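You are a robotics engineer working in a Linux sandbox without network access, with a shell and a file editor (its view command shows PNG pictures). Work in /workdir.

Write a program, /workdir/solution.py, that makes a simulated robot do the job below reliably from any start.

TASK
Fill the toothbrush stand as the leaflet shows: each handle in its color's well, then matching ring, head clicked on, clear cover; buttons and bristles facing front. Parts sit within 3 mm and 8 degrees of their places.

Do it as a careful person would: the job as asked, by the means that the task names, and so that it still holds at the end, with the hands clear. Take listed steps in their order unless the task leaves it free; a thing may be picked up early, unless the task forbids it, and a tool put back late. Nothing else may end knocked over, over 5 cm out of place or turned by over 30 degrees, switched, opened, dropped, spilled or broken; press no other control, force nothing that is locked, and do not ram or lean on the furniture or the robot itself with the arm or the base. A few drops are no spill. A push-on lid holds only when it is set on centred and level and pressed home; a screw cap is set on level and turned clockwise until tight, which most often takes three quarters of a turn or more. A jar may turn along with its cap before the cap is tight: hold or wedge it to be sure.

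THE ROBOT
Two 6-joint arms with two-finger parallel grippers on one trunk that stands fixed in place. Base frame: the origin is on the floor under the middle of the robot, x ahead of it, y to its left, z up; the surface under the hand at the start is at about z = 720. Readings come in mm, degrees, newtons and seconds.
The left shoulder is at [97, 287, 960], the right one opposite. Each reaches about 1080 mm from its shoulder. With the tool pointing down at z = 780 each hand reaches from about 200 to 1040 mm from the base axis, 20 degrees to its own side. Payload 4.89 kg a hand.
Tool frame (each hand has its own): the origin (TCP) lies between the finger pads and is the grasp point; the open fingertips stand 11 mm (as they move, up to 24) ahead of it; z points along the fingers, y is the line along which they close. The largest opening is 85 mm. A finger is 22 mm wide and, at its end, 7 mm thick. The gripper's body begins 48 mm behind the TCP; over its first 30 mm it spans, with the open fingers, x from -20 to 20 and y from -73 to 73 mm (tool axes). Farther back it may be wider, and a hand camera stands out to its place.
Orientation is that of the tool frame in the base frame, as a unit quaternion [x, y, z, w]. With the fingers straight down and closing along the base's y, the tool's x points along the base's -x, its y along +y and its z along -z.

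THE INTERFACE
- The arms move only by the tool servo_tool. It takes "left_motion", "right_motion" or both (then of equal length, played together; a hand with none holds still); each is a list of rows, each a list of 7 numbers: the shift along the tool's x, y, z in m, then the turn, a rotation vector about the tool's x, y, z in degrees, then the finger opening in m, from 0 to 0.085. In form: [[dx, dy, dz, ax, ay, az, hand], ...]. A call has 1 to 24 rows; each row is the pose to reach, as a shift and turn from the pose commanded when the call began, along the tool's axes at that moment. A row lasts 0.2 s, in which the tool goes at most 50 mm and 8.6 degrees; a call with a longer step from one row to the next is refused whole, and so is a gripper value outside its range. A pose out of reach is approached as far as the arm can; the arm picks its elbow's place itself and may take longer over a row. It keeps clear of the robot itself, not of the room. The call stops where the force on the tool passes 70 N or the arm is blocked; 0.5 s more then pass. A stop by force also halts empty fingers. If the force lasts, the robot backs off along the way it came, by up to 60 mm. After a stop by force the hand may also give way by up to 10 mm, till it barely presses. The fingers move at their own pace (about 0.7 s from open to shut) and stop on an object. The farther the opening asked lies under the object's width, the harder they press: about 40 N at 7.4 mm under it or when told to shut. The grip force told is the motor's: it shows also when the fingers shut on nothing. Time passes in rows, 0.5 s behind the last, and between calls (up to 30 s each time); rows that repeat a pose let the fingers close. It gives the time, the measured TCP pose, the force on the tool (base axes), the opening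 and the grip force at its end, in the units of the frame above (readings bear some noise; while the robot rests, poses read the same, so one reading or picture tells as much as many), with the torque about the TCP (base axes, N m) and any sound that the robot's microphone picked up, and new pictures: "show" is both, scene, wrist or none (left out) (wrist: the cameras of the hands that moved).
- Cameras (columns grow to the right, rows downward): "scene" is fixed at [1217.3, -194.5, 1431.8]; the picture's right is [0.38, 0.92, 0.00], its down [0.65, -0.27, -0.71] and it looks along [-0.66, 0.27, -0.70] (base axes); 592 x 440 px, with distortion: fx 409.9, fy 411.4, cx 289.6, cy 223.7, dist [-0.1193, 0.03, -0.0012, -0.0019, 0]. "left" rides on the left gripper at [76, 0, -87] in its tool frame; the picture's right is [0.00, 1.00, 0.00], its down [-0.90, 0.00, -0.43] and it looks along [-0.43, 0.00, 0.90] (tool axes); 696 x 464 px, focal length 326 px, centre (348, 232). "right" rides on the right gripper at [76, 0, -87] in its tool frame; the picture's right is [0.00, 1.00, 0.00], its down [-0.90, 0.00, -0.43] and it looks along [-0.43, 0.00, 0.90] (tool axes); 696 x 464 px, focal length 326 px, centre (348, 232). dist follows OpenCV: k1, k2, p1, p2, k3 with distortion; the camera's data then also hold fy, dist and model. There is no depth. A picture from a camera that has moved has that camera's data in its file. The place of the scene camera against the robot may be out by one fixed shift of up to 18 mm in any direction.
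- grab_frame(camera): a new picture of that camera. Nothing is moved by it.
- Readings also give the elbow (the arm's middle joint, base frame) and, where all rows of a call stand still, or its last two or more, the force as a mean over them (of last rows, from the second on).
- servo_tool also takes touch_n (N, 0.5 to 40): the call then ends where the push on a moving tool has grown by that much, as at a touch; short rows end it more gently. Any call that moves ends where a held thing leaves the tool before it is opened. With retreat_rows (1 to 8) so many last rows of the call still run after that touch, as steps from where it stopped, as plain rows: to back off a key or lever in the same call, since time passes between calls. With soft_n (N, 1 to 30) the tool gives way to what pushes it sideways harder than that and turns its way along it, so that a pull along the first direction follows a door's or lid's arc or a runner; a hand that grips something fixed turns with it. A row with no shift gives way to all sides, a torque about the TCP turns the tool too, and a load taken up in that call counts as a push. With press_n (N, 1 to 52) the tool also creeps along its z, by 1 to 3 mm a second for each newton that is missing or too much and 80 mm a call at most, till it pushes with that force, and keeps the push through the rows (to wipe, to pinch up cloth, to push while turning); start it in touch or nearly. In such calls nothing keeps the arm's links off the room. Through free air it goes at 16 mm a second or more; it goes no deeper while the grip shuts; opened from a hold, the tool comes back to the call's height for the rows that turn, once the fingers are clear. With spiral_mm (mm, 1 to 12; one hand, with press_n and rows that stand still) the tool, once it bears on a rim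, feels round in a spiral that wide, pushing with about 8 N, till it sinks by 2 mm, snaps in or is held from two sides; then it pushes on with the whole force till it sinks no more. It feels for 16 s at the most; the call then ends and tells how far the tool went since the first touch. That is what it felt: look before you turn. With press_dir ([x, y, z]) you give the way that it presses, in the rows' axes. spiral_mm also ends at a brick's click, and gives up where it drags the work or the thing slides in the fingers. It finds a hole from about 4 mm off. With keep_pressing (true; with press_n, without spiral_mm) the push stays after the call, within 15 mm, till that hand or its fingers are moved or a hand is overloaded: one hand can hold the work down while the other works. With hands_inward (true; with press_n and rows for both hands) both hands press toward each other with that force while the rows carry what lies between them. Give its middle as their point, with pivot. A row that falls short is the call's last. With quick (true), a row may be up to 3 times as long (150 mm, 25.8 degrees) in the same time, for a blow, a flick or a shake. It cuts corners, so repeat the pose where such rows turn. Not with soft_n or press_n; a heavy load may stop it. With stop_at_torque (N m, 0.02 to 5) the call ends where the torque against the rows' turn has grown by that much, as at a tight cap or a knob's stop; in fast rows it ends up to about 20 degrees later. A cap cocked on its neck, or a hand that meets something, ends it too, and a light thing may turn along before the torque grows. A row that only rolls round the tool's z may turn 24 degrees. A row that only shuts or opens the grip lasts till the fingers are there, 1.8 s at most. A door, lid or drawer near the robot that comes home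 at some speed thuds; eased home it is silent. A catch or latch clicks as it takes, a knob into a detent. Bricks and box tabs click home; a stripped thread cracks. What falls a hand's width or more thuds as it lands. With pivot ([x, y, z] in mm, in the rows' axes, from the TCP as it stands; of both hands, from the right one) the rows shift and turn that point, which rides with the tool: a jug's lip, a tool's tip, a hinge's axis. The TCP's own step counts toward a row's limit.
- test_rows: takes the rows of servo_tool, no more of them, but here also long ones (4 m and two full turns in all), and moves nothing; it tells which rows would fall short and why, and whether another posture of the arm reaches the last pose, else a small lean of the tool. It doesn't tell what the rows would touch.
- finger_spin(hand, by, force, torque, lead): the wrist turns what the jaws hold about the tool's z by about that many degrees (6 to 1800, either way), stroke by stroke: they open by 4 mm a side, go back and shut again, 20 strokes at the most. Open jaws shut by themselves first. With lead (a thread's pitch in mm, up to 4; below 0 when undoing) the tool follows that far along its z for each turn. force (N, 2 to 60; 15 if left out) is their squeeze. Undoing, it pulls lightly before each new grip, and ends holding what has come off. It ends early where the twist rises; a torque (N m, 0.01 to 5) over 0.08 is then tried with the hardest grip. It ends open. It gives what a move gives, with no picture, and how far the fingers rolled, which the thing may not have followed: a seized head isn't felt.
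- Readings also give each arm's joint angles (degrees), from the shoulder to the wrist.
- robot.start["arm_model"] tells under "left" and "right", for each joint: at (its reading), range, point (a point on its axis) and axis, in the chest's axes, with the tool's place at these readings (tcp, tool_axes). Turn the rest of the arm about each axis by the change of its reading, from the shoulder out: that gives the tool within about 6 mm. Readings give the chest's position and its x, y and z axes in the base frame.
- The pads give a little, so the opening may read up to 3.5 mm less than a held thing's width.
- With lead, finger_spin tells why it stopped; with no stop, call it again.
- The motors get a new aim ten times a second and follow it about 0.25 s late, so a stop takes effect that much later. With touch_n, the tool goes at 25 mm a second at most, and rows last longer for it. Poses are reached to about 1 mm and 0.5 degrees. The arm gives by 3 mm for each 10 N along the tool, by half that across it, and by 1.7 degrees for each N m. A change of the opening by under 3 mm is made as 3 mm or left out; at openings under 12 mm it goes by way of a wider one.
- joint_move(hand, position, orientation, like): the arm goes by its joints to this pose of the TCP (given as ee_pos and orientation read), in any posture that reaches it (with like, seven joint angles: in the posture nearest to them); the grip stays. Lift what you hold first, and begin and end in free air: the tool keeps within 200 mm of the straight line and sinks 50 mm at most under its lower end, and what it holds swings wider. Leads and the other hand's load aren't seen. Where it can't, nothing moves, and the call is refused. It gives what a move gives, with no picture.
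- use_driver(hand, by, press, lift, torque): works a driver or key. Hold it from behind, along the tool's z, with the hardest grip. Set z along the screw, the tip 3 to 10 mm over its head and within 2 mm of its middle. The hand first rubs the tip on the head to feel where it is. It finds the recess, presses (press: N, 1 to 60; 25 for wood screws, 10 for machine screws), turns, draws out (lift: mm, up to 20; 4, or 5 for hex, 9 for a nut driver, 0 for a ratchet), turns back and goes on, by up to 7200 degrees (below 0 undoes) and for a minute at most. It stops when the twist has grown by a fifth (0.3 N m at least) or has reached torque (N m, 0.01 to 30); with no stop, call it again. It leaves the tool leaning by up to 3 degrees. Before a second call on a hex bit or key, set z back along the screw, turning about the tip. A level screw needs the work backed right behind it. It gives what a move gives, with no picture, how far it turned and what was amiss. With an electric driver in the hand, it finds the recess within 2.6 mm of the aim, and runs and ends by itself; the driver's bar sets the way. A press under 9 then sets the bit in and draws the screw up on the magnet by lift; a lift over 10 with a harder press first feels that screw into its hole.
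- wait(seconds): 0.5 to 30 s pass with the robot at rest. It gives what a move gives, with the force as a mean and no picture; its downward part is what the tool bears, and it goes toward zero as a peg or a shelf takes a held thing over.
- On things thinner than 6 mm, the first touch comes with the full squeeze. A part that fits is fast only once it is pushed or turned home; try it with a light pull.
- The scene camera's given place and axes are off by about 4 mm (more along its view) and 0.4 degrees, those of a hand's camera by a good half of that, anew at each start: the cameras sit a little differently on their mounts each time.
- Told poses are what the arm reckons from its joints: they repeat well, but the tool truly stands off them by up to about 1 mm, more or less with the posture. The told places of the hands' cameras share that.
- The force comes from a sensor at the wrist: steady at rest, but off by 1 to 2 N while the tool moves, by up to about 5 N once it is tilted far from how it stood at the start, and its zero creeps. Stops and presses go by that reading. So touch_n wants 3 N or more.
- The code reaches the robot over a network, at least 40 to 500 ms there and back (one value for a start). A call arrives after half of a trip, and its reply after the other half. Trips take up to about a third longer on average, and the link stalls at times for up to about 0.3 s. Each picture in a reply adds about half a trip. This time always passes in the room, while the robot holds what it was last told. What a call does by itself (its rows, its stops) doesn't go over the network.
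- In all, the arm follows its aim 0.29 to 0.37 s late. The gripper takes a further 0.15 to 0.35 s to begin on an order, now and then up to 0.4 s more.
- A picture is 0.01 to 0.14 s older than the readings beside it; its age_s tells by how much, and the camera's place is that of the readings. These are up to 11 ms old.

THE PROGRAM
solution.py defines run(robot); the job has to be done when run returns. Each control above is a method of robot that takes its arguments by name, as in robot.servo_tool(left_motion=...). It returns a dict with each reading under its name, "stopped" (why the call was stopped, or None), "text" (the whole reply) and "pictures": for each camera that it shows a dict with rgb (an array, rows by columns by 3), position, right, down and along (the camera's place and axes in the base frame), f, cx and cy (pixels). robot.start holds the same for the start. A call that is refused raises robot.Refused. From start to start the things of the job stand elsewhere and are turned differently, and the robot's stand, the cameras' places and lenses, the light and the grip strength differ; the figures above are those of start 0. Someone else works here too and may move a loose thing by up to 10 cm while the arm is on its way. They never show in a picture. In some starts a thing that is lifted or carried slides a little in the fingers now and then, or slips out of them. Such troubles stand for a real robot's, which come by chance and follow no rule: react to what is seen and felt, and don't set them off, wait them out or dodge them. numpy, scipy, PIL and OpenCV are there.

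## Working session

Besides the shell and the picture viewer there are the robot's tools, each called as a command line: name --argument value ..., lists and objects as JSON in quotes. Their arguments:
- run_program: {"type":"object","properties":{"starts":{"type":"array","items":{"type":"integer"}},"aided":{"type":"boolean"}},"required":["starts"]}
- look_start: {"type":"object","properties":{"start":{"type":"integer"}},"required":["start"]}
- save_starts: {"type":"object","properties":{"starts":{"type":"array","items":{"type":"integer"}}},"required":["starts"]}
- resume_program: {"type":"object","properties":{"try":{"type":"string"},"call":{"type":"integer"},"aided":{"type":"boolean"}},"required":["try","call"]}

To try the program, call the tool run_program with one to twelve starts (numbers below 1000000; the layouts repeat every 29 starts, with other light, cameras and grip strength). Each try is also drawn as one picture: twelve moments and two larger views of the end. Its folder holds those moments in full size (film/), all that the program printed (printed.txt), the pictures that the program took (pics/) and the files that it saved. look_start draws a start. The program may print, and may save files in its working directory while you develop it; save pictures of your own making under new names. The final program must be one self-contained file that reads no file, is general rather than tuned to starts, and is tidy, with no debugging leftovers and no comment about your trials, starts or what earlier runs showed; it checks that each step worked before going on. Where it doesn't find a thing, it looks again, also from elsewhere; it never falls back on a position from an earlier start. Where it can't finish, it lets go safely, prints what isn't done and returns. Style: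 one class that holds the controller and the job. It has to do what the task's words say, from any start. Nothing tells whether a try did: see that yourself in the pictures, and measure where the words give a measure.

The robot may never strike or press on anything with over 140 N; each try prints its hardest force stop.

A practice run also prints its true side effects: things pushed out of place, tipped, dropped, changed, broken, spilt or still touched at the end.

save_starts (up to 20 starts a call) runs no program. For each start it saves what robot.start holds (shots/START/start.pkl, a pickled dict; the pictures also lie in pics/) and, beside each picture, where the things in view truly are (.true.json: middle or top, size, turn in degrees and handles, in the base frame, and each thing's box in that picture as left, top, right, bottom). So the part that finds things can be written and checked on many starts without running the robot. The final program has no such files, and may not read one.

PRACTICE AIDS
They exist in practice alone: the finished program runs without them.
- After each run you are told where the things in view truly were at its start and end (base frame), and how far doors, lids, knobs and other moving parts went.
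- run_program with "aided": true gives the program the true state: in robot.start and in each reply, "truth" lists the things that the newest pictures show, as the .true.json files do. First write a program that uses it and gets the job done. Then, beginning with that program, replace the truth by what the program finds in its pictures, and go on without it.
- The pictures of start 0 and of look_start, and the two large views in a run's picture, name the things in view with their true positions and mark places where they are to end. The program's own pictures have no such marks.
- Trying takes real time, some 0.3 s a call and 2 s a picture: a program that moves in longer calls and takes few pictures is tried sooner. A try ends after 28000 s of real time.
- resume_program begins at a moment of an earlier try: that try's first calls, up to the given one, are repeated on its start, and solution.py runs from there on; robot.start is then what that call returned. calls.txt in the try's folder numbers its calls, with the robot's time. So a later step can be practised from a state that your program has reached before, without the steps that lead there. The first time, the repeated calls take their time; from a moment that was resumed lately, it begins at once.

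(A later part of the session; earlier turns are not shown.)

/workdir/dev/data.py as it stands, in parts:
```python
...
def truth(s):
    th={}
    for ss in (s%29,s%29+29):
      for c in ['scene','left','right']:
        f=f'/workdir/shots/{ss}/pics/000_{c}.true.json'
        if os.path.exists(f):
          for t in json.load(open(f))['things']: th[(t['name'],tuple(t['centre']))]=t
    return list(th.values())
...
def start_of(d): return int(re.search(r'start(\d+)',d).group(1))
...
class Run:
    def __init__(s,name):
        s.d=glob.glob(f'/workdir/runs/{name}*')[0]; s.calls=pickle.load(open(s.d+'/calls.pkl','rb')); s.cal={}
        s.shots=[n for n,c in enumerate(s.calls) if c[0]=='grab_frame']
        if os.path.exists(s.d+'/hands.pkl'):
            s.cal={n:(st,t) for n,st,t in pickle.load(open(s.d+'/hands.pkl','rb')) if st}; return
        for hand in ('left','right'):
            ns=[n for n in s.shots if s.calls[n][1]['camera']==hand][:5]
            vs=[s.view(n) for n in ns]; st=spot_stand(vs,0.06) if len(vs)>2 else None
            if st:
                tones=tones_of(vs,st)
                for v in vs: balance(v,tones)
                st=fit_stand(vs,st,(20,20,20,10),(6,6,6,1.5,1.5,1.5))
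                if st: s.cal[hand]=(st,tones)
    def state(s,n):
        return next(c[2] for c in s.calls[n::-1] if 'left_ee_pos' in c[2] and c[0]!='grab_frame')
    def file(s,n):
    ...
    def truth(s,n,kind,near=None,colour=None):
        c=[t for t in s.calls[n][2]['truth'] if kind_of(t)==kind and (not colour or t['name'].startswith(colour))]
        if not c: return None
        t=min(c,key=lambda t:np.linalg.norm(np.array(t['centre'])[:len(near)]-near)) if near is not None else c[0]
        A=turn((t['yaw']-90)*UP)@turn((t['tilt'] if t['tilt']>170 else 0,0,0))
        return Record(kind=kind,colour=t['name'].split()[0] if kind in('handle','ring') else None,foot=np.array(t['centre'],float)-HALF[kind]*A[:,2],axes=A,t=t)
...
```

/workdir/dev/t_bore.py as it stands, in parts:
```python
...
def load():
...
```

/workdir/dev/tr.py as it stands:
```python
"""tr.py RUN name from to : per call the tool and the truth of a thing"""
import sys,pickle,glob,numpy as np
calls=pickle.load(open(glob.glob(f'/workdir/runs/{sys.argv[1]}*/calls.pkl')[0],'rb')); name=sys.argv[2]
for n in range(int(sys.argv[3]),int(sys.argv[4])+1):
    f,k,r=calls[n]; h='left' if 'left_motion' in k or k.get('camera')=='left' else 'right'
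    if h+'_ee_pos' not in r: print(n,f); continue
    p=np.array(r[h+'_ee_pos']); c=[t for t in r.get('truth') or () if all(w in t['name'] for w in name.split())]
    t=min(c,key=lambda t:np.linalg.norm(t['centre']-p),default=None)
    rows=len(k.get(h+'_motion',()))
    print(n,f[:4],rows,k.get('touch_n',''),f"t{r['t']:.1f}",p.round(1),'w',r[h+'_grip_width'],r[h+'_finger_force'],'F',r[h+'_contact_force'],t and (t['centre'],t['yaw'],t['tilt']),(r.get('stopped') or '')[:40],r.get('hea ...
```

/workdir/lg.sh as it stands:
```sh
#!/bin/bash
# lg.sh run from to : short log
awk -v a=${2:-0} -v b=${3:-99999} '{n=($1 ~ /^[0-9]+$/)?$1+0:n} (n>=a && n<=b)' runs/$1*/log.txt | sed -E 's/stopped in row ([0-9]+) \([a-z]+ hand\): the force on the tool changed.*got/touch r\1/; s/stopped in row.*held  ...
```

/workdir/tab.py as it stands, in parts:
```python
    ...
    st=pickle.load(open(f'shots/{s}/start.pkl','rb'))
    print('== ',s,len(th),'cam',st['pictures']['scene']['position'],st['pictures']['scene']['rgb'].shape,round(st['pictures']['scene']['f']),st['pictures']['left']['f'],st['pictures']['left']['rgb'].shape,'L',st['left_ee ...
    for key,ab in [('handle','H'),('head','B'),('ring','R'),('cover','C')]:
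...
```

View /workdir/runs/020_start62/film.png

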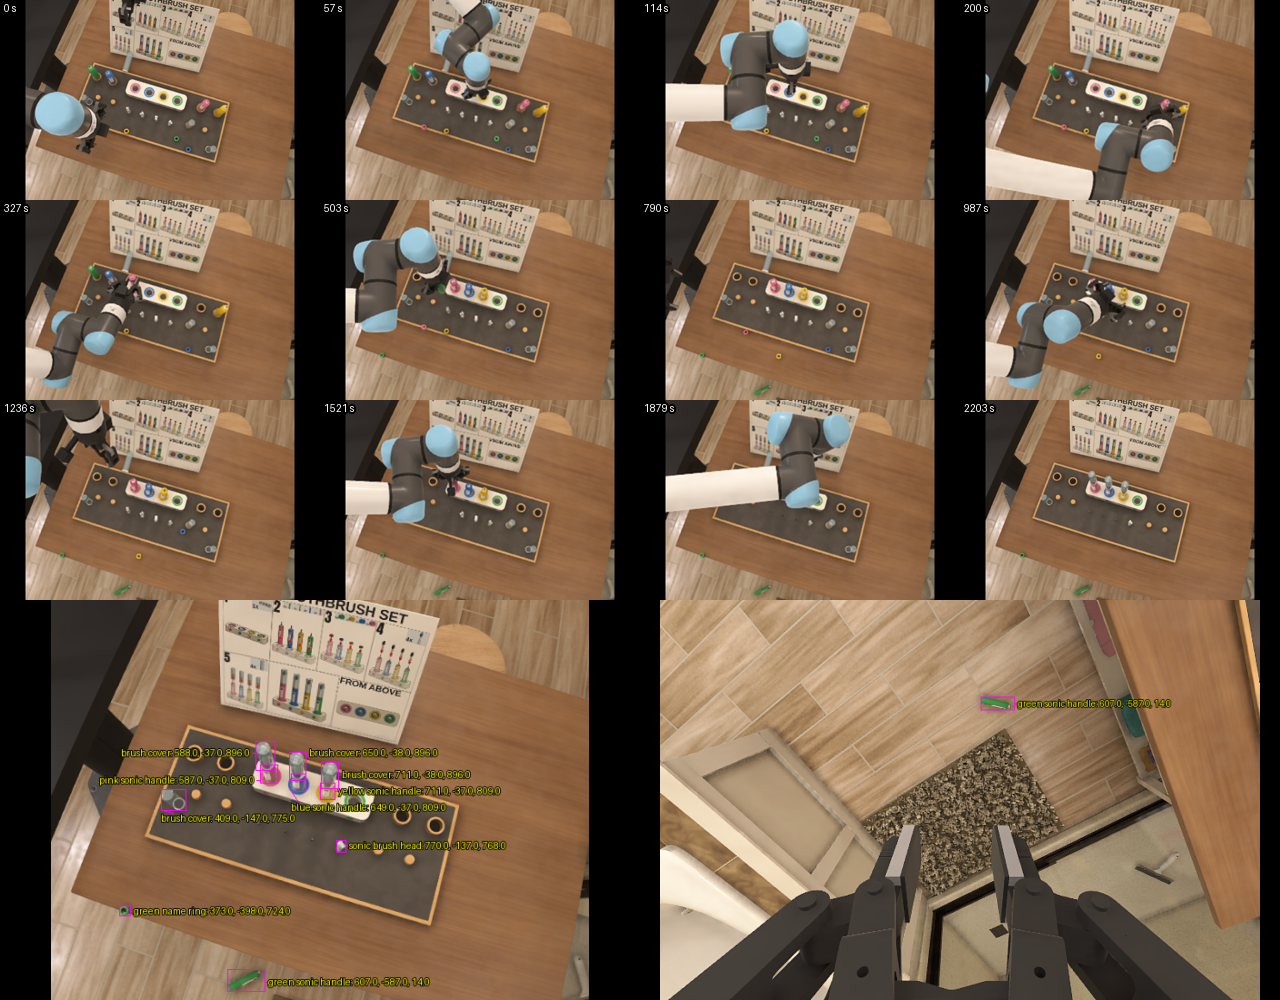

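```bash
cd /workdir && W=170 ./lg.sh 020_start36 240 285; echo; W=170 ./lg.sh 020_start53 329 350; echo;  W=170 ./lg.sh 020_start53 405 430; echo; W=170 ./lg.sh 020_start58 765 800 | grep -v "^ <"
```

```text
 244 survey 
 <green handle 543.9,16.9,745.4 y-116.1 T90.6@-117> y153 T90 d[-0.1 0.9 0.4]
 < cover 487.9,43.1,774.2 y90 T0.0@-57> y31 T0 d[-0.1 1.1 -0.8]
 < cover 921.2,30.5,774.2 y90 T0.0@38> y-55 T0 d[-0.8 0.5 -0.8]
 < cover 382,82.1,774.3 y90 T0.0@-155> y-83 T0 d[-0. 1.1 -0.7]
 < cover 710,278.6,732.9 y10.5 T89.7@100> y11 T90 d[-0. 1.6 -0.1]
 < head 769.5,63.8,767.4 y55.9 T0.0@31> y55 T0 d[-0.5 0.8 -0.6]
 < head 709.7,63.7,767.4 y11.2 T0.0@34> y10 T0 d[-0.3 1.7 -0.6]
 < head 649.7,64,767.4 y-41.2 T0.0@116> y-40 T0 d[-0.3 1. -0.6]
 < head 590.1,63.6,767.4 y25.9 T0.0@-71> y25 T0 d[-0.9 1.6 -0.6]
 <pink ring 408.5,-7.1,735.5 y90 T0.0@96> y-130 T0 d[-0.5 0.9 -0.5]
 <blue ring 877.6,-30.5,735.4 y90 T0.0@115> y179 T0 d[-0.4 0.5 -0.6]
 <yellow ring 585.5,-22,735.5 y90 T0.0@48> y91 T0 d[-0.5 1. -0.5]
 <green ring 814.5,13.8,735.5 y90 T0.0@66> y0 T0 d[-0.5 0.8 -0.5]
 248 best_fit (<green handle 544,16.3,745.1 y-116.9 T90.2@-117> 0.83) y153 T90 d[0. 0.3 0.1] 
 248 plan_for <plan left c109 pos[ 20.09 -7. 108.5 ] tilt52 cam-19 to green>
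 251 fit_part (<green handle 544.1,16.7,745.1 y-116.9 T90.2@-117> 0.95) y153 T90 d[0.1 0.7 0.1]
 260 travel ([765.84 143.33 899.64]) -> False
 260 put False
 263 held_fit (<green handle 681.4,14.6,838.8 y-89.8 T1.2@-155> 0.97) y-92 T1 d[ 1.4 0.6 -0.2]
 263 aim  y-92 T1 d[ 0.3 -0. -0.1]
 269 lower  h=0.2 F[ 2.4 2.3 10.1] grip 26.8 36.1
 271 set_aside True
 275 best_fit (<green handle 678.6,14.4,801.9 y-91.9 T0.0@173> 0.75) y-92 T0 d[-0.4 0.4 -1.1] 
 275 plan_for <plan left c15 pos[ 0. 0. 101.45] tilt0 cam30 to green>
 278 fit_part (<green handle 678.4,14.4,801.9 y-91.9 T0.0@172> 0.89) y-92 T0 d[-0.6 0.4 -1.1]

 329 best_fit (<green handle 773,63.3,807.5 y-0.4 T0.3@73> 0.61) y0 T0 d[ 0. -0.7 -1.5] 
 329 face_front 
 329 > fill (ring pink) t=780
 333 best_fit (<pink ring 525.1,-150.3,724.0 y83.5 T0.0@102> 0.95) y-151 T0 d[ 0.1 -0.3 -0. ] [-0.56, -0.52, -0.57]
 333 plan_for <plan left c12 pos[ 3.75 -6.5 26.35] tilt0 cam120 trueFalse to pink>
 337 fit_part (<pink ring 524.6,-149.7,724.0 y83.5 T0.0@110> 0.94) y-151 T0 d[-0.4 0.3 -0. ]
 340 grip False
 344 best_fit (<pink ring 524.8,-149.9,723.9 y83.5 T0.0@174> 0.97) y-151 T0 d[-0.2 0.1 -0.1] [-0.58, -0.56, -0.55]
 344 plan_for <plan left c13 pos[-0. -7.5 26.35] tilt0 cam90 trueFalse to pink>
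 347 fit_part (<pink ring 524.9,-149.8,723.9 y83.5 T0.0@174> 0.88) y-151 T0 d[-0.1 0.2 -0.1]

 412 survey 
 < cover 607.8,-78,774.2 y90 T0.0@-98> y-37 T0 d[-1.2 1. -0.8]
 < cover 394.5,-32.9,774.3 y90 T0.0@-85> y44 T0 d[-0.5 1.1 -0.7]
 < cover 961.1,-97.5,774.3 y90 T0.0@2> y71 T0 d[-1.9 0.5 -0.7]
 < cover 734.8,175.5,748.3 y9.4 T67.1@101> y11 T67 d[-0.2 1.5 -0.7]
 < head 768.8,-36.8,767.1 y52.9 T0.0@-11> y52 T0 d[-1.2 0.2 -0.9]
 < head 708.9,-36.5,767.2 y9.1 T0.0@32> y10 T0 d[-1.1 0.5 -0.8]
 < head 648.9,-36.3,767.4 y-41.3 T0.0@121> y-40 T0 d[-1.1 0.7 -0.6]
 < head 588.8,-36.1,767.4 y24.3 T0.0@-156> y25 T0 d[-1.2 0.9 -0.6]
 <blue ring 787,-25.9,735.4 y90 T0.0@102> y-5 T0 d[-1. 0.1 -0.6]
 <yellow ring 509.8,-103.3,735.4 y90 T0.0@31> y-50 T0 d[-1.2 0.7 -0.6]
 <green ring 781.7,-195.9,723.3 y90 T0.0@97> y-97 T0 d[-1.3 0.1 -0.7]
 416 best_fit (<blue ring 787.8,-25.9,735.4 y90 T0.0@168> 0.99) y-5 T0 d[-0.2 0.1 -0.6] [-0.56, -0.56, -0.06]
 416 plan_for <plan left c18 pos[ 0. 0. 26.35] tilt0 cam-150 trueFalse to blue>
 419 fit_part (<blue ring 788,-26.1,735.4 y90 T0.0@164> 0.00) y-5 T0 d[-0. -0.1 -0.6]
 419 grip False
 423 best_fit (<blue ring 787.7,-25.8,735.4 y90 T0.0@-150> 0.99) y-5 T0 d[-0.3 0.2 -0.6] [-0.57, -0.56, -0.14]
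 423 plan_for <plan left c20 pos[ 0. 0. 26.35] tilt0 cam30 trueFalse to blue>
 427 fit_part (<blue ring 787.9,-25.5,735.4 y90 T0.0@-151> 0.98) y-5 T0 d[-0.1 0.5 -0.6]

 772 survey 
 777 best_fit (< cover 437.6,173.5,744.5 y84.1 T89.9@176> 0.83) y87 T90 d[ 1.6 0.5 -0.5] [1.01, 1.44, 1.01, 1.44, 1.19, 0.95]
 777 plan_for <plan right c91 pos[15.14 0. 48.74] tilt60 cam-180 trueFalse to pink>
 780 fit_part (< cover 438.7,173.3,744.5 y84.2 T89.9@176> 0.94) y87 T90 d[ 2.7 0.3 -0.5]
 785 travel ([ 573.82 119.85 1006.27]) -> False
 785 put False
 788 held_fit (< cover 545.1,-27.3,811.9 y104.8 T0.4@171> 0.93) y177 T0 d[-0.9 -0.3 -1.1]
 788 aim  y177 T0 d[-0.1 -0.1 -2.4]
 794 lower  h=0.2 F[-0.8 -0.1 0.5] grip 26.9 17.2
 796 set_aside True
 800 best_fit (< cover 547.3,-26.2,774.7 y105 T0.0@-10> 0.96) y177 T0 d[ 0.3 0.8 -0.3] [1, 1.53, 1, 1.53, 0.93, 1.34]
 800 plan_for <plan right c1 pos[ 0. 0. 67.49] tilt0 cam-165 trueFalse to pink>
```

```bash
cd /workdir && awk '$1>=333 && $1<=341' runs/020_start53/log.txt | cut -c1-260; echo; awk '$1>=440 && $1<=456' runs/020_start58/log.txt | cut -c1-260;  python dev/tr.py 020_start58 "green name ring" 444 456
```

```text
 333     best_fit ((v331 v333)) -> (<pink ring 525.1,-150.3,724.0 y83.5 T0.0@102> 0.95) TRUE [525.0, -150.0, 724.0] y-151.0 T0 d[ 0.1 -0.3 -0. ] [-0.56, -0.52, -0.57] [0.1s]
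 333   plan_for () -> <plan left c12 pos[ 3.75 -6.5  26.35] tilt0 cam120 trueFalse to pink> [0.2s]
 334     set_fingers (35.50) -> 36.80 at [ 535.4 -169.   807.5] F[1.  0.9 0.6] grip 36.8 0.1 [0.0s]
 337     fit_part ((v337)) -> (<pink ring 524.6,-149.7,724.0 y83.5 T0.0@110> 0.94) TRUE [525.0, -150.0, 724.0] y-151.0 T0 d[-0.4  0.3 -0. ] [0.0s]
 338     ! stopped in row 4 (left hand): the force on the tool changed by as much as was asked; the commanded pose now lies on the row's line, as far along as the tool got None at [527.3, -156.7, 754.7] F[0.9, -1.4, -0.1]
 339     set_fingers (35.50) -> 36.80 at [ 527.4 -156.4  755. ] F[ 0.4 -0.6  0.2] grip 36.8 0.1 [0.0s]
 340   grip () -> False [0.1s]

 440     best_fit ((v438 v440)) -> (<yellow handle 711.3,112.2,807.6 y-0.3 T0.3@63> 0.58) TRUE [712.0, 113.0, 809.0] y-1.0 T0 d[-0.7 -0.8 -1.4]  [0.0s]
 440   face_front () -> None [0.0s]
 440 fill  -> None [1.1s]
 440 > fill (ring green) t=954
 445     best_fit ((v443 v445)) -> (<green ring 667.8,-104.7,723.4 y90.0 T0.0@98> 0.92) TRUE [668.0, -105.0, 724.0] y61.0 T0 d[-0.2  0.3 -0.6] [-0.53, -0.54] [0.1s]
 445   plan_for () -> <plan left c2 pos[ 0.    0.   26.35] tilt0 cam90 trueFalse to green> [0.1s]
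 446     set_fingers (35.50) -> 36.00 at [ 644.4 -137.1  797.5] F[1.1 0.9 0. ] grip 36.0 0.1 [0.0s]
 448     fit_part ((v448)) -> (<green ring 667.9,-104.9,723.4 y90.0 T0.0@100> 0.88) TRUE [668.0, -105.0, 724.0] y61.0 T0 d[-0.1  0.1 -0.6] [0.0s]
 455     set_fingers (15.00) -> 20.60 at [ 668.  -104.9  745.9] F[-0.5 -0.5  0.2] grip 20.6 21.7 [0.0s]
444 serv 13  t964.1 [ 644.4 -137.1  797.4] w 27.3 0.0 F [1.3, 0.6, 0.0] ([668.0, -105.0, 724.0], 61.0, 0)  
445 grab_frame
446 serv 2  t966.0 [ 644.4 -137.1  797.5] w 36.0 0.1 F [1.1, 0.9, 0.0] ([668.0, -105.0, 724.0], 61.0, 0)  
447 serv 15  t969.8 [ 668.6 -104.7  800.1] w 36.0 0.0 F [-0.1, -0.6, -0.2] ([668.0, -105.0, 724.0], 61.0, 0)  
448 grab_frame
449 serv 3 7 t972.8 [ 667.4 -104.9  751.2] w 36.0 0.0 F [-0.4, 0.0, 0.1] ([668.0, -105.0, 724.0], 61.0, 0)  
450 serv 2  t974.0 [ 668.3 -104.7  750.3] w 36.0 0.1 F [-0.1, 0.1, 0.5] ([668.0, -105.0, 724.0], 61.0, 0)  
451 serv 2  t975.1 [ 668.  -104.8  750.8] w 36.0 0.1 F [-0.3, -0.2, 0.4] ([668.0, -105.0, 724.0], 61.0, 0)  
452 serv 2  t976.2 [ 667.1 -104.6  750.8] w 36.0 0.0 F [0.0, -0.5, 0.8] ([668.0, -105.0, 724.0], 61.0, 0)  
453 serv 2  t977.4 [ 668.3 -105.6  750.7] w 36.0 0.1 F [-0.3, -0.2, 0.3] ([668.0, -105.0, 724.0], 61.0, 0)  
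454 serv 2 5 t978.5 [ 668.  -104.8  745.8] w 36.0 0.0 F [-0.2, -0.4, 0.1] ([668.0, -105.0, 724.0], 61.0, 0)  
455 serv 2  t980.2 [ 668.  -104.9  745.9] w 20.6 21.7 F [-0.5, -0.5, 0.2] ([668.0, -105.0, 724.0], 61.0, 0)  
456 serv 4  t981.8 [ 668.1 -104.6  766.5] w 20.6 22.1 F [-0.3, 0.0, 0.1] ([668.0, -105.0, 745.0], 61.0, 0)  
```

```bash
cd /workdir && awk '$1>=456 && $1<=482' runs/020_start58/log.txt | grep -v "^  *<" | cut -c1-260;  python dev/tr.py 020_start58 "green name ring" 456 461; awk '$1>=590 && $1<=612' runs/020_start36/log.txt | grep -v "^  *<" | cut -c1-230; python dev/tr.py 020_start36 "sonic brush head" 596 604 | cut -c1-100
```

```text
 458       ! stopped in row 5 (left hand): the held thing left the tool; the commanded pose is now the measured one None at [716.0, -22.7, 870.0] F[-0.1, -0.4, 0.3]
 458     travel ([773.28 112.72 929.64]) -> False [0.0s]
 458   put () -> False [0.0s]
 458   set_aside () -> False [0.0s]
 475     fit_stand () -> <stand [680.24 112.49 765.14] -0.07 []> [0.0s]
 475   survey () -> None
 479     best_fit ((v477 v479)) -> (<green ring 696.5,-64.9,735.6 y90.0 T0.0@48> 0.99) TRUE [696.0, -65.0, 736.0] y67.0 T0 d[ 0.5  0.1 -0.4] [-0.52, -0.51] [0.1s]
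 479   plan_for () -> <plan left c1 pos[ 0.    0.   26.35] tilt0 cam150 trueFalse to green> [0.1s]
 480     set_fingers (35.50) -> 36.00 at [ 666.4 -116.   795.6] F[1.7 1.  1. ] grip 36.0 0.0 [0.0s]
 482     fit_part ((v482)) -> (<green ring 696.2,-64.8,735.6 y90.0 T0.0@48> 0.98) TRUE [696.0, -65.0, 736.0] y67.0 T0 d[ 0.2  0.2 -0.4] [0.0s]
456 serv 4  t981.8 [ 668.1 -104.6  766.5] w 20.6 22.1 F [-0.3, 0.0, 0.1] ([668.0, -105.0, 745.0], 61.0, 0)  
457 serv 3  t983.1 [ 667.9 -104.6  801. ] w 20.6 21.4 F [-0.1, 0.1, 0.0] ([668.0, -105.0, 779.0], 61.0, 0)  
458 serv 15  t984.6 [716.  -22.7 870. ] w 14.7 0.0 F [-0.1, -0.4, 0.3] ([696.0, -65.0, 736.0], 67.0, 0) stopped in row 5 (left hand): the held t 
459 serv 2  t987.0 [716.2 -22.2 870.4] w 85.0 0.1 F [-0.2, -0.4, 0.4] ([696.0, -65.0, 736.0], 67.0, 0)  
460 serv 16  t990.9 [ 382.9   93.2 1103.9] w 85.0 0.0 F [0.0, 0.0, 0.4] ([696.0, -65.0, 736.0], 67.0, 0)  
461 grab_frame
 590     best_fit ((v588 v590)) -> (< head 678.9,78.2,737.2 y169.5 T89.3@-128> 0.89) TRUE [680.0, 77.0, 739.0] y142.0 T90 d[-1.1  1.2 -1.8]  [0.7s]
 590   plan_for () -> <plan right c96 pos[20.55 -0.12 28.07] tilt45 cam-0 trueFalse to < head 679.1,13.2,767.2 y-60.0 T0.0@0>> [2.1s]
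 591     set_fingers (28.70) -> 28.80 at [724.1   5.4 798.5] F[ 2.3  0.6 -1.8] grip 28.8 0.3 [0.0s]
 593     fit_part ((v593)) -> (< head 679.7,79.0,737.2 y169.5 T89.3@-128> 0.90) TRUE [680.0, 77.0, 739.0] y142.0 T90 d[-0.3  2.  -1.8] [0.0s]
 600     set_fingers (0.00) -> 12.80 at [685.2  85.4 757.9] F[ 2.2  0.  -0.7] grip 12.8 36.2 [0.0s]
 601   ! stopped in row 4 (right hand): the held thing left the tool; the commanded pose is now the measured one None at [685.2, 85.1, 777.7] F[1.5, -0.1, -1.7]
 602   put () -> False [0.0s]
 602   set_aside () -> False [0.0s]
596 serv 2  t1337.4 [684.8  85.7 762.9] w 28.8 0.0 F [2.2, -0.4, -1.0] ([680.0, 77.0, 739.0], 142.0,
597 serv 2  t1338.8 [684.8  85.7 762.9] w 28.8 0.1 F [2.2, -0.3, -1.0] ([680.0, 77.0, 739.0], 142.0,
598 serv 2  t1340.2 [683.9  84.8 762. ] w 28.8 0.0 F [2.4, 0.1, -0.5] ([680.0, 77.0, 739.0], 142.0, 
599 serv 2 5 t1341.6 [685.3  85.3 757.8] w 28.8 0.0 F [1.9, -0.3, -0.7] ([680.0, 77.0, 739.0], 142.0
600 serv 2  t1343.4 [685.2  85.4 757.9] w 12.8 36.2 F [2.2, 0.0, -0.7] ([680.0, 77.0, 739.0], 143.0,
601 serv 4  t1345.3 [685.2  85.1 777.7] w 0.0 28.9 F [1.5, -0.1, -1.7] ([680.0, 78.0, 739.0], 142.0,
602 serv 4  t1347.1 [684.9  85.4 843. ] w 0.0 28.7 F [2.6, -0.5, -1.4] ([649.0, 163.0, 897.0], -1.0,
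603 serv 2  t1349.5 [685.   85.4 842.9] w 85.1 0.0 F [2.3, -0.5, -1.7] ([649.0, 163.0, 897.0], -1.0,
604 serv 19  t1354.4 [ 556.2  112.7 1009.8] w 85.1 0.0 F [1.8, -0.6, -1.4] ([588.0, 163.0, 897.0], 1
```

```bash
cd /workdir/dev && cat > t_moved.py <<'EOF'
from data import *
for d in sorted(glob.glob('/workdir/runs/01[3-8]*')+glob.glob('/workdir/runs/020*')):
    if not os.path.exists(d+'/calls.pkl'): continue
    calls=pickle.load(open(d+'/calls.pkl','rb')); s=start_of(d); base=[(t['name'],np.array(t['centre'],float)) for t in truth(s)]
    seen=list(base); out=[]; tools=[]
    for n,(name,k,r) in enumerate(calls):
        if 'left_ee_pos' in r and name!='grab_frame': tools.append([r['left_ee_pos'],r['right_ee_pos']])
        for t in r.get('truth') or ():
            c=np.array(t['centre'],float)
            if not any(a==t['name'] and np.linalg.norm(b-c)<8 for a,b in seen):
                near=np.linalg.norm(np.array(tools[-6:]).reshape(-1,3)-c,axis=1).min() if tools else 999
                if near>75 and (c[2]<800 or 'leaf' in t['name']): out.append(f"{n}:{t['name'].replace('sonic ','').replace('brush ','').replace('name ','')}{c.astype(int).tolist()}")
                seen.append((t['name'],c))
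    print(os.path.basename(d),' '.join(out[:7]).replace(', ',','))
EOF
python t_moved.py | cut -c1-260
```

```text
013_start0 
014_start0 
015_start10 
015_start3 
016_start10 260:blue ring[971,-123,736]
016_start11 881:yellow ring[573,-142,736]
016_start25 210:yellow handle[600,125,734] 211:yellow handle[829,-59,14]
016_start3 
017_start11 
017_start14 
017_start25 
017_start5 
018_start11 345:yellow ring[576,-119,736] 737:cover[780,128,733]
018_start18 342:blue ring[861,-93,736] 765:cover[529,51,775]
018_start20 331:yellow ring[574,-86,736] 758:cover[748,143,743]
018_start21 330:yellow ring[520,-39,736] 666:cover[464,-1,775]
020_start36 226:green handle[544,16,745] 351:blue ring[787,47,736]
020_start53 85:pink handle[841,-47,746] 253:yellow ring[511,-104,736] 253:green handle[506,-59,746] 390:blue ring[788,-26,736]
020_start58 0:leaflet[620,354,853] 3:toothparts board[680,48,735] 4:four well stand[680,113,749] 84:pink handle[838,3,746] 84:green ring[675,-103,731] 85:green ring[668,-105,724] 222:green handle[514,-21,746]
020_start62 86:pink handle[836,-148,746] 86:green ring[485,-364,732] 87:green ring[373,-398,724] 214:pink ring[520,-249,724] 214:yellow ring[646,-284,725] 214:green handle[568,-294,735] 215:yellow ring[685,-303,724]
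```

```bash
cd /workdir && python dev/tr.py 016_start10 "blue name ring" 250 266 | cut -c1-130; W=150 ./lg.sh 016_start10 240 275 | grep -v "^ <" | head -20; python dev/tr.py 016_start25 "yellow sonic handle" 196 212 | cut -c1-150
```

```text
250 serv 18  t541.0 [ 833.7 -145.4  804.8] w 27.6 0.1 F [1.1, -0.4, -0.9] ([880.0, -137.0, 736.0], 0.0, 0)  
251 grab_frame
252 serv 18  t546.1 [ 854.7 -132.6  848.1] w 27.6 0.1 F [0.3, 0.2, -0.8] ([880.0, -137.0, 736.0], 0.0, 0)  
253 serv 9  t548.8 [ 858.2 -128.3  814.9] w 27.6 0.0 F [0.5, -0.7, -0.2] ([880.0, -137.0, 736.0], 0.0, 0)  
254 grab_frame
255 serv 24  t555.3 [ 774.4  523.1 1096.8] w 27.6 0.1 F [0.9, -0.2, -0.9] ([880.0, -137.0, 736.0], 0.0, 0)  
256 serv 17  t559.6 [ 468.4  671.  1161.1] w 27.6 0.1 F [0.6, -0.3, -0.4] ([880.0, -137.0, 736.0], 0.0, 0)  
257 serv 24  t566.3 [ 894.1 -301.3  930.4] w 34.5 0.1 F [0.5, -0.3, 0.8] ([880.0, -137.0, 736.0], 0.0, 0)  
258 serv 9  t569.9 [896.1 -90.3 802.9] w 34.5 0.0 F [-0.2, 0.4, 0.8] ([880.0, -137.0, 736.0], 0.0, 0)  
259 grab_frame
260 serv 14  t574.1 [ 906.1 -187.4  797.4] w 34.5 0.0 F [-0.1, -0.5, 1.1] ([971.0, -123.0, 736.0], -5.0, 0)  
261 grab_frame
262 serv 2  t576.1 [ 906.1 -187.3  797.4] w 34.5 0.1 F [0.0, -0.6, 1.2] ([971.0, -123.0, 736.0], -5.0, 0)  
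263 serv 11  t579.3 [ 881.4 -137.3  812.2] w 34.5 0.0 F [0.2, -0.3, 0.8] ([971.0, -123.0, 736.0], -5.0, 0)  
264 grab_frame
265 serv 5  t581.7 [ 904.9 -105.   808.8] w 34.5 0.0 F [0.1, 0.2, 0.9] ([971.0, -123.0, 736.0], -5.0, 0)  
266 grab_frame
 243 lower  h=0.9 F[ 0.4 -1.1 1. ] grip 20.7 24.5
 249 best_fit (<pink ring 587.3,12.7,856.0 y-120.1 T0.0@0> 1.00) y154 T0 d[ 0.3 -0.3 -1. ] 
 249 > fill (ring blue) t=536
 254 best_fit (<blue ring 880.6,-137.5,735.3 y90 T0.0@62> 0.99) y0 T0 d[ 0.6 -0.5 -0.7] [-0.17, -0.16, -0.24]
 254 plan_for <plan right c30 pos[ 0. 0. 26.35] tilt0 cam-165 trueFalse to blue>
 261 best_fit (<blue ring 880.6,-137.1,735.3 y90 T0.0@43> 0.50) y-5 T0 d[-90.4 -14.1 -0.7] [-0.22, -0.22, 0.45]
 261 plan_for <plan right c0 pos[ 0. 0. 26.35] tilt0 cam-165 trueFalse to blue>
 264 fit_part (<blue ring 880.6,-137.1,735.3 y90 T0.0@43> 0.00) y-5 T0 d[-90.4 -14.1 -0.7]
 264 take False
 268 best_fit (<blue ring 880.6,-137.1,735.3 y90 T0.0@43> 0.00) y-5 T0 d[-90.4 -14.1 -0.7] [-0.34]
 268 measure False
196 serv 2  t376.3 [867.1 618.1 859.8] w 26.4 36.6 F [0.4, -0.2, -0.7] ([871.0, 619.0, 809.0], -27.0, 1)  
197 serv 2  t377.4 [867.3 618.2 860.6] w 26.4 36.4 F [0.3, 0.2, -0.8] ([871.0, 619.0, 810.0], -27.0, 1)  
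198 serv 2  t378.5 [867.7 616.9 860. ] w 26.4 36.8 F [0.0, 0.3, -0.8] ([872.0, 618.0, 809.0], -27.0, 1)  
199 serv 2  t379.6 [867.4 617.6 859.6] w 26.4 37.1 F [0.1, 0.1, -0.7] ([871.0, 619.0, 809.0], -27.0, 1)  
200 serv 6 9 t381.1 [867.1 618.3 853.4] w 26.4 37.0 F [0.3, 0.0, 0.9] ([871.0, 619.0, 803.0], -27.0, 1) stopped in row 4 (left hand): the force  
201 serv 3  t382.3 [867.8 618.7 878.8] w 26.4 36.4 F [0.4, 0.3, -0.7] ([872.0, 620.0, 828.0], -27.0, 1)  
202 grab_frame
203 serv 2 7 t384.1 [867.  618.1 859.6] w 26.4 37.0 F [0.2, -0.2, 0.1] ([871.0, 619.0, 809.0], -27.0, 1)  
204 serv 2  t385.2 [867.3 618.1 860.3] w 26.4 36.5 F [0.3, 0.0, -1.0] ([871.0, 619.0, 809.0], -27.0, 1)  
205 serv 2  t386.3 [867.2 618.  860. ] w 26.4 37.0 F [0.5, 0.1, -0.8] ([871.0, 619.0, 809.0], -27.0, 1)  
206 serv 2  t387.4 [867.3 618.4 860.5] w 26.4 36.4 F [0.2, 0.3, -0.8] ([871.0, 619.0, 810.0], -27.0, 1)  
207 serv 2  t388.4 [866.9 618.4 859.5] w 26.4 37.0 F [0.1, 0.2, -0.5] ([871.0, 619.0, 809.0], -27.0, 1)  
208 serv 6 9 t389.9 [867.3 618.1 853.2] w 26.4 37.1 F [0.2, -0.2, 0.4] ([871.0, 619.0, 803.0], -27.0, 1) stopped in row 5 (left hand): the force  
209 serv 3  t391.2 [867.  618.1 878.6] w 26.4 36.9 F [-0.1, 0.2, -1.2] ([871.0, 619.0, 828.0], -27.0, 1)  
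210 serv 19  t394.9 [552.1 258.4 887.6] w 14.8 0.0 F [0.5, -0.1, -0.1] ([600.0, 125.0, 734.0], -67.0, 90) stopped in row 16 (left hand): the held  
211 serv 2  t396.8 [552.  258.3 887.9] w 85.2 0.0 F [0.3, 0.1, 0.0] ([829.0, -59.0, 14.0], -108.0, 90)  thud, thud
212 serv 20  t401.5 [ 451.1  285.3 1103.3] w 85.2 0.1 F [-0.1, 0.1, -0.4] ([829.0, -59.0, 14.0], -108.0, 90)  
```

```bash
cd /workdir && grep -E "^ +<green ring" runs/020_start62/log.txt | cut -c1-130 | head -12; grep -E "best_fit.*blue ring" runs/020_start62/log.txt | cut -c1-200; W=150 ./lg.sh 020_start62 232 275 | grep -v "^ <" | head; awk '$1>=225 && $1<=240' runs/020_start62/log.txt | head -0; grep -E "^ +<green handle" runs/020_start62/log.txt | cut -c1-80 | head -5
```

```text
         <green ring 816.2,-187.2,736.8 y90.0 T0.0@-143> TRUE [815.0, -187.0, 736.0] y0.0 T0 d[ 1.2 -0.2  0.8] [13.3s]
         <green ring 374.3,-397.3,724.6 y90.0 T0.0@-115> TRUE [373.0, -398.0, 724.0] y41.0 T0 d[1.3 0.7 0.6] [14.9s]
         <green ring 375.2,-398.5,724.6 y90.0 T0.0@46> TRUE [373.0, -398.0, 724.0] y41.0 T0 d[ 2.2 -0.5  0.6] [12.2s]
         <green ring 375.8,-396.1,724.6 y90.0 T0.0@-118> TRUE [373.0, -398.0, 724.0] y41.0 T0 d[2.8 1.9 0.6] [9.6s]
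         <green ring 374.1,-397.2,724.6 y90.0 T0.0@-96> TRUE [373.0, -398.0, 724.0] y41.0 T0 d[1.1 0.8 0.6] [10.6s]
         <green ring 374.2,-397.1,724.6 y90.0 T0.0@-90> TRUE [373.0, -398.0, 724.0] y41.0 T0 d[1.2 0.9 0.6] [9.7s]
         <green ring 773.5,-48.1,770.6 y90.0 T180.0@-40> TRUE [373.0, -398.0, 724.0] y41.0 T0 d[400.5 349.9  46.6] [9.2s]
         <green ring 375.4,-396.4,724.6 y90.0 T0.0@-119> TRUE [373.0, -398.0, 724.0] y41.0 T0 d[2.4 1.6 0.6] [9.5s]
         <green ring 374.2,-397.8,724.6 y90.0 T0.0@134> TRUE [373.0, -398.0, 724.0] y41.0 T0 d[1.2 0.2 0.6] [8.8s]
         <green ring 374.4,-397.2,724.6 y90.0 T0.0@-85> TRUE [373.0, -398.0, 724.0] y41.0 T0 d[1.4 0.8 0.6] [8.7s]
         <green ring 772.7,-48.4,770.6 y90.0 T180.0@-40> TRUE [373.0, -398.0, 724.0] y41.0 T0 d[399.7 349.6  46.6] [8.2s]
         <green ring 375.3,-396.4,724.6 y90.0 T0.0@-127> TRUE [373.0, -398.0, 724.0] y41.0 T0 d[2.3 1.6 0.6] [8.0s]
 466     best_fit ((v464 v466)) -> (<blue ring 874.9,-215.3,737.6 y90.0 T0.0@109> 0.94) TRUE [874.0, -216.0, 736.0] y-41.0 T0 d[0.9 0.7 1.6] [-0.45, -0.44, -0.07] [0.1s]
 504     best_fit ((v502 v504)) -> (<blue ring 832.7,-150.4,737.7 y90.0 T180.0@52> 0.88) TRUE [832.0, -152.0, 736.0] y159.0 T180 d[0.7 1.6 1.7] [-0.51, -0.53, -0.29] [0.1s]
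 528     best_fit ((v526 v528)) -> (<blue ring 817.8,-183.1,742.9 y-41.5 T90.0@138> 0.98) TRUE [817.0, -184.0, 742.0] y49.0 T90 d[0.8 0.9 0.9] [-0.09, -0.09, -0.04] [0.1s]
 554     best_fit ((v552 v554)) -> (<blue ring 649.5,-36.5,857.6 y-75.1 T0.0@0> 1.00) TRUE [650.0, -38.0, 857.0] y61.0 T0 d[-0.5  1.5  0.6]  [0.0s]
 235 survey 
 240 best_fit (<green handle 731.9,-27.1,797.5 y93.2 T55.8@167> 0.21) y-46 T90 d[124.9 559.9 783.5] 
 240 measure False
 259 survey 
 263 best_fit (<green handle 772.9,-29.5,809.1 y123.3 T0.6@-68> 0.11) y-46 T90 d[165.9 557.5 795.1] 
 263 measure False
         <green handle 406.6,-31.2,803.1 y-57.1 T0.0@-102> TRUE [405.0, -32.0, 8
         <green handle 406.3,-31.5,803.1 y-171.1 T0.0@-95> TRUE [405.0, -32.0, 8
         <green handle 738.1,-32.7,798.6 y92.1 T46.3@-178> TRUE [607.0, -587.0, 
         <green handle 772.1,-29.1,809.1 y90.0 T0.0@0> TRUE [607.0, -587.0, 14.0
         <green handle 735.8,-35.6,796.2 y94.3 T47.9@-176> TRUE [607.0, -587.0, 
```

```bash
cd /workdir; cat build.sh; ls; wc -l src/*.py; ./build.sh; diff solution.py dev/good_019.py && echo same
```

```text
#!/bin/bash
# build.sh [tail]  -> solution.py (plus optional dev tail); dev/lib.py = plain copy for offline use
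cd /workdir
cat src/[0-9]*.py > dev/lib.py
cat dev/lib.py $@ > solution.py
python -m py_compile solution.py && wc -l solution.py
__pycache__
build.sh
crop.py
dev
lg.sh
mk.sh
ml.sh
mont.py
pics
runs
shots
solution.py
src
start0
tab.py
   90 src/00_head.py
  240 src/10_geom.py
  214 src/20_views.py
  166 src/30_parts.py
  226 src/35_fit.py
   75 src/40_grips.py
  668 src/50_class.py
 1679 total
1679 solution.py
same
```

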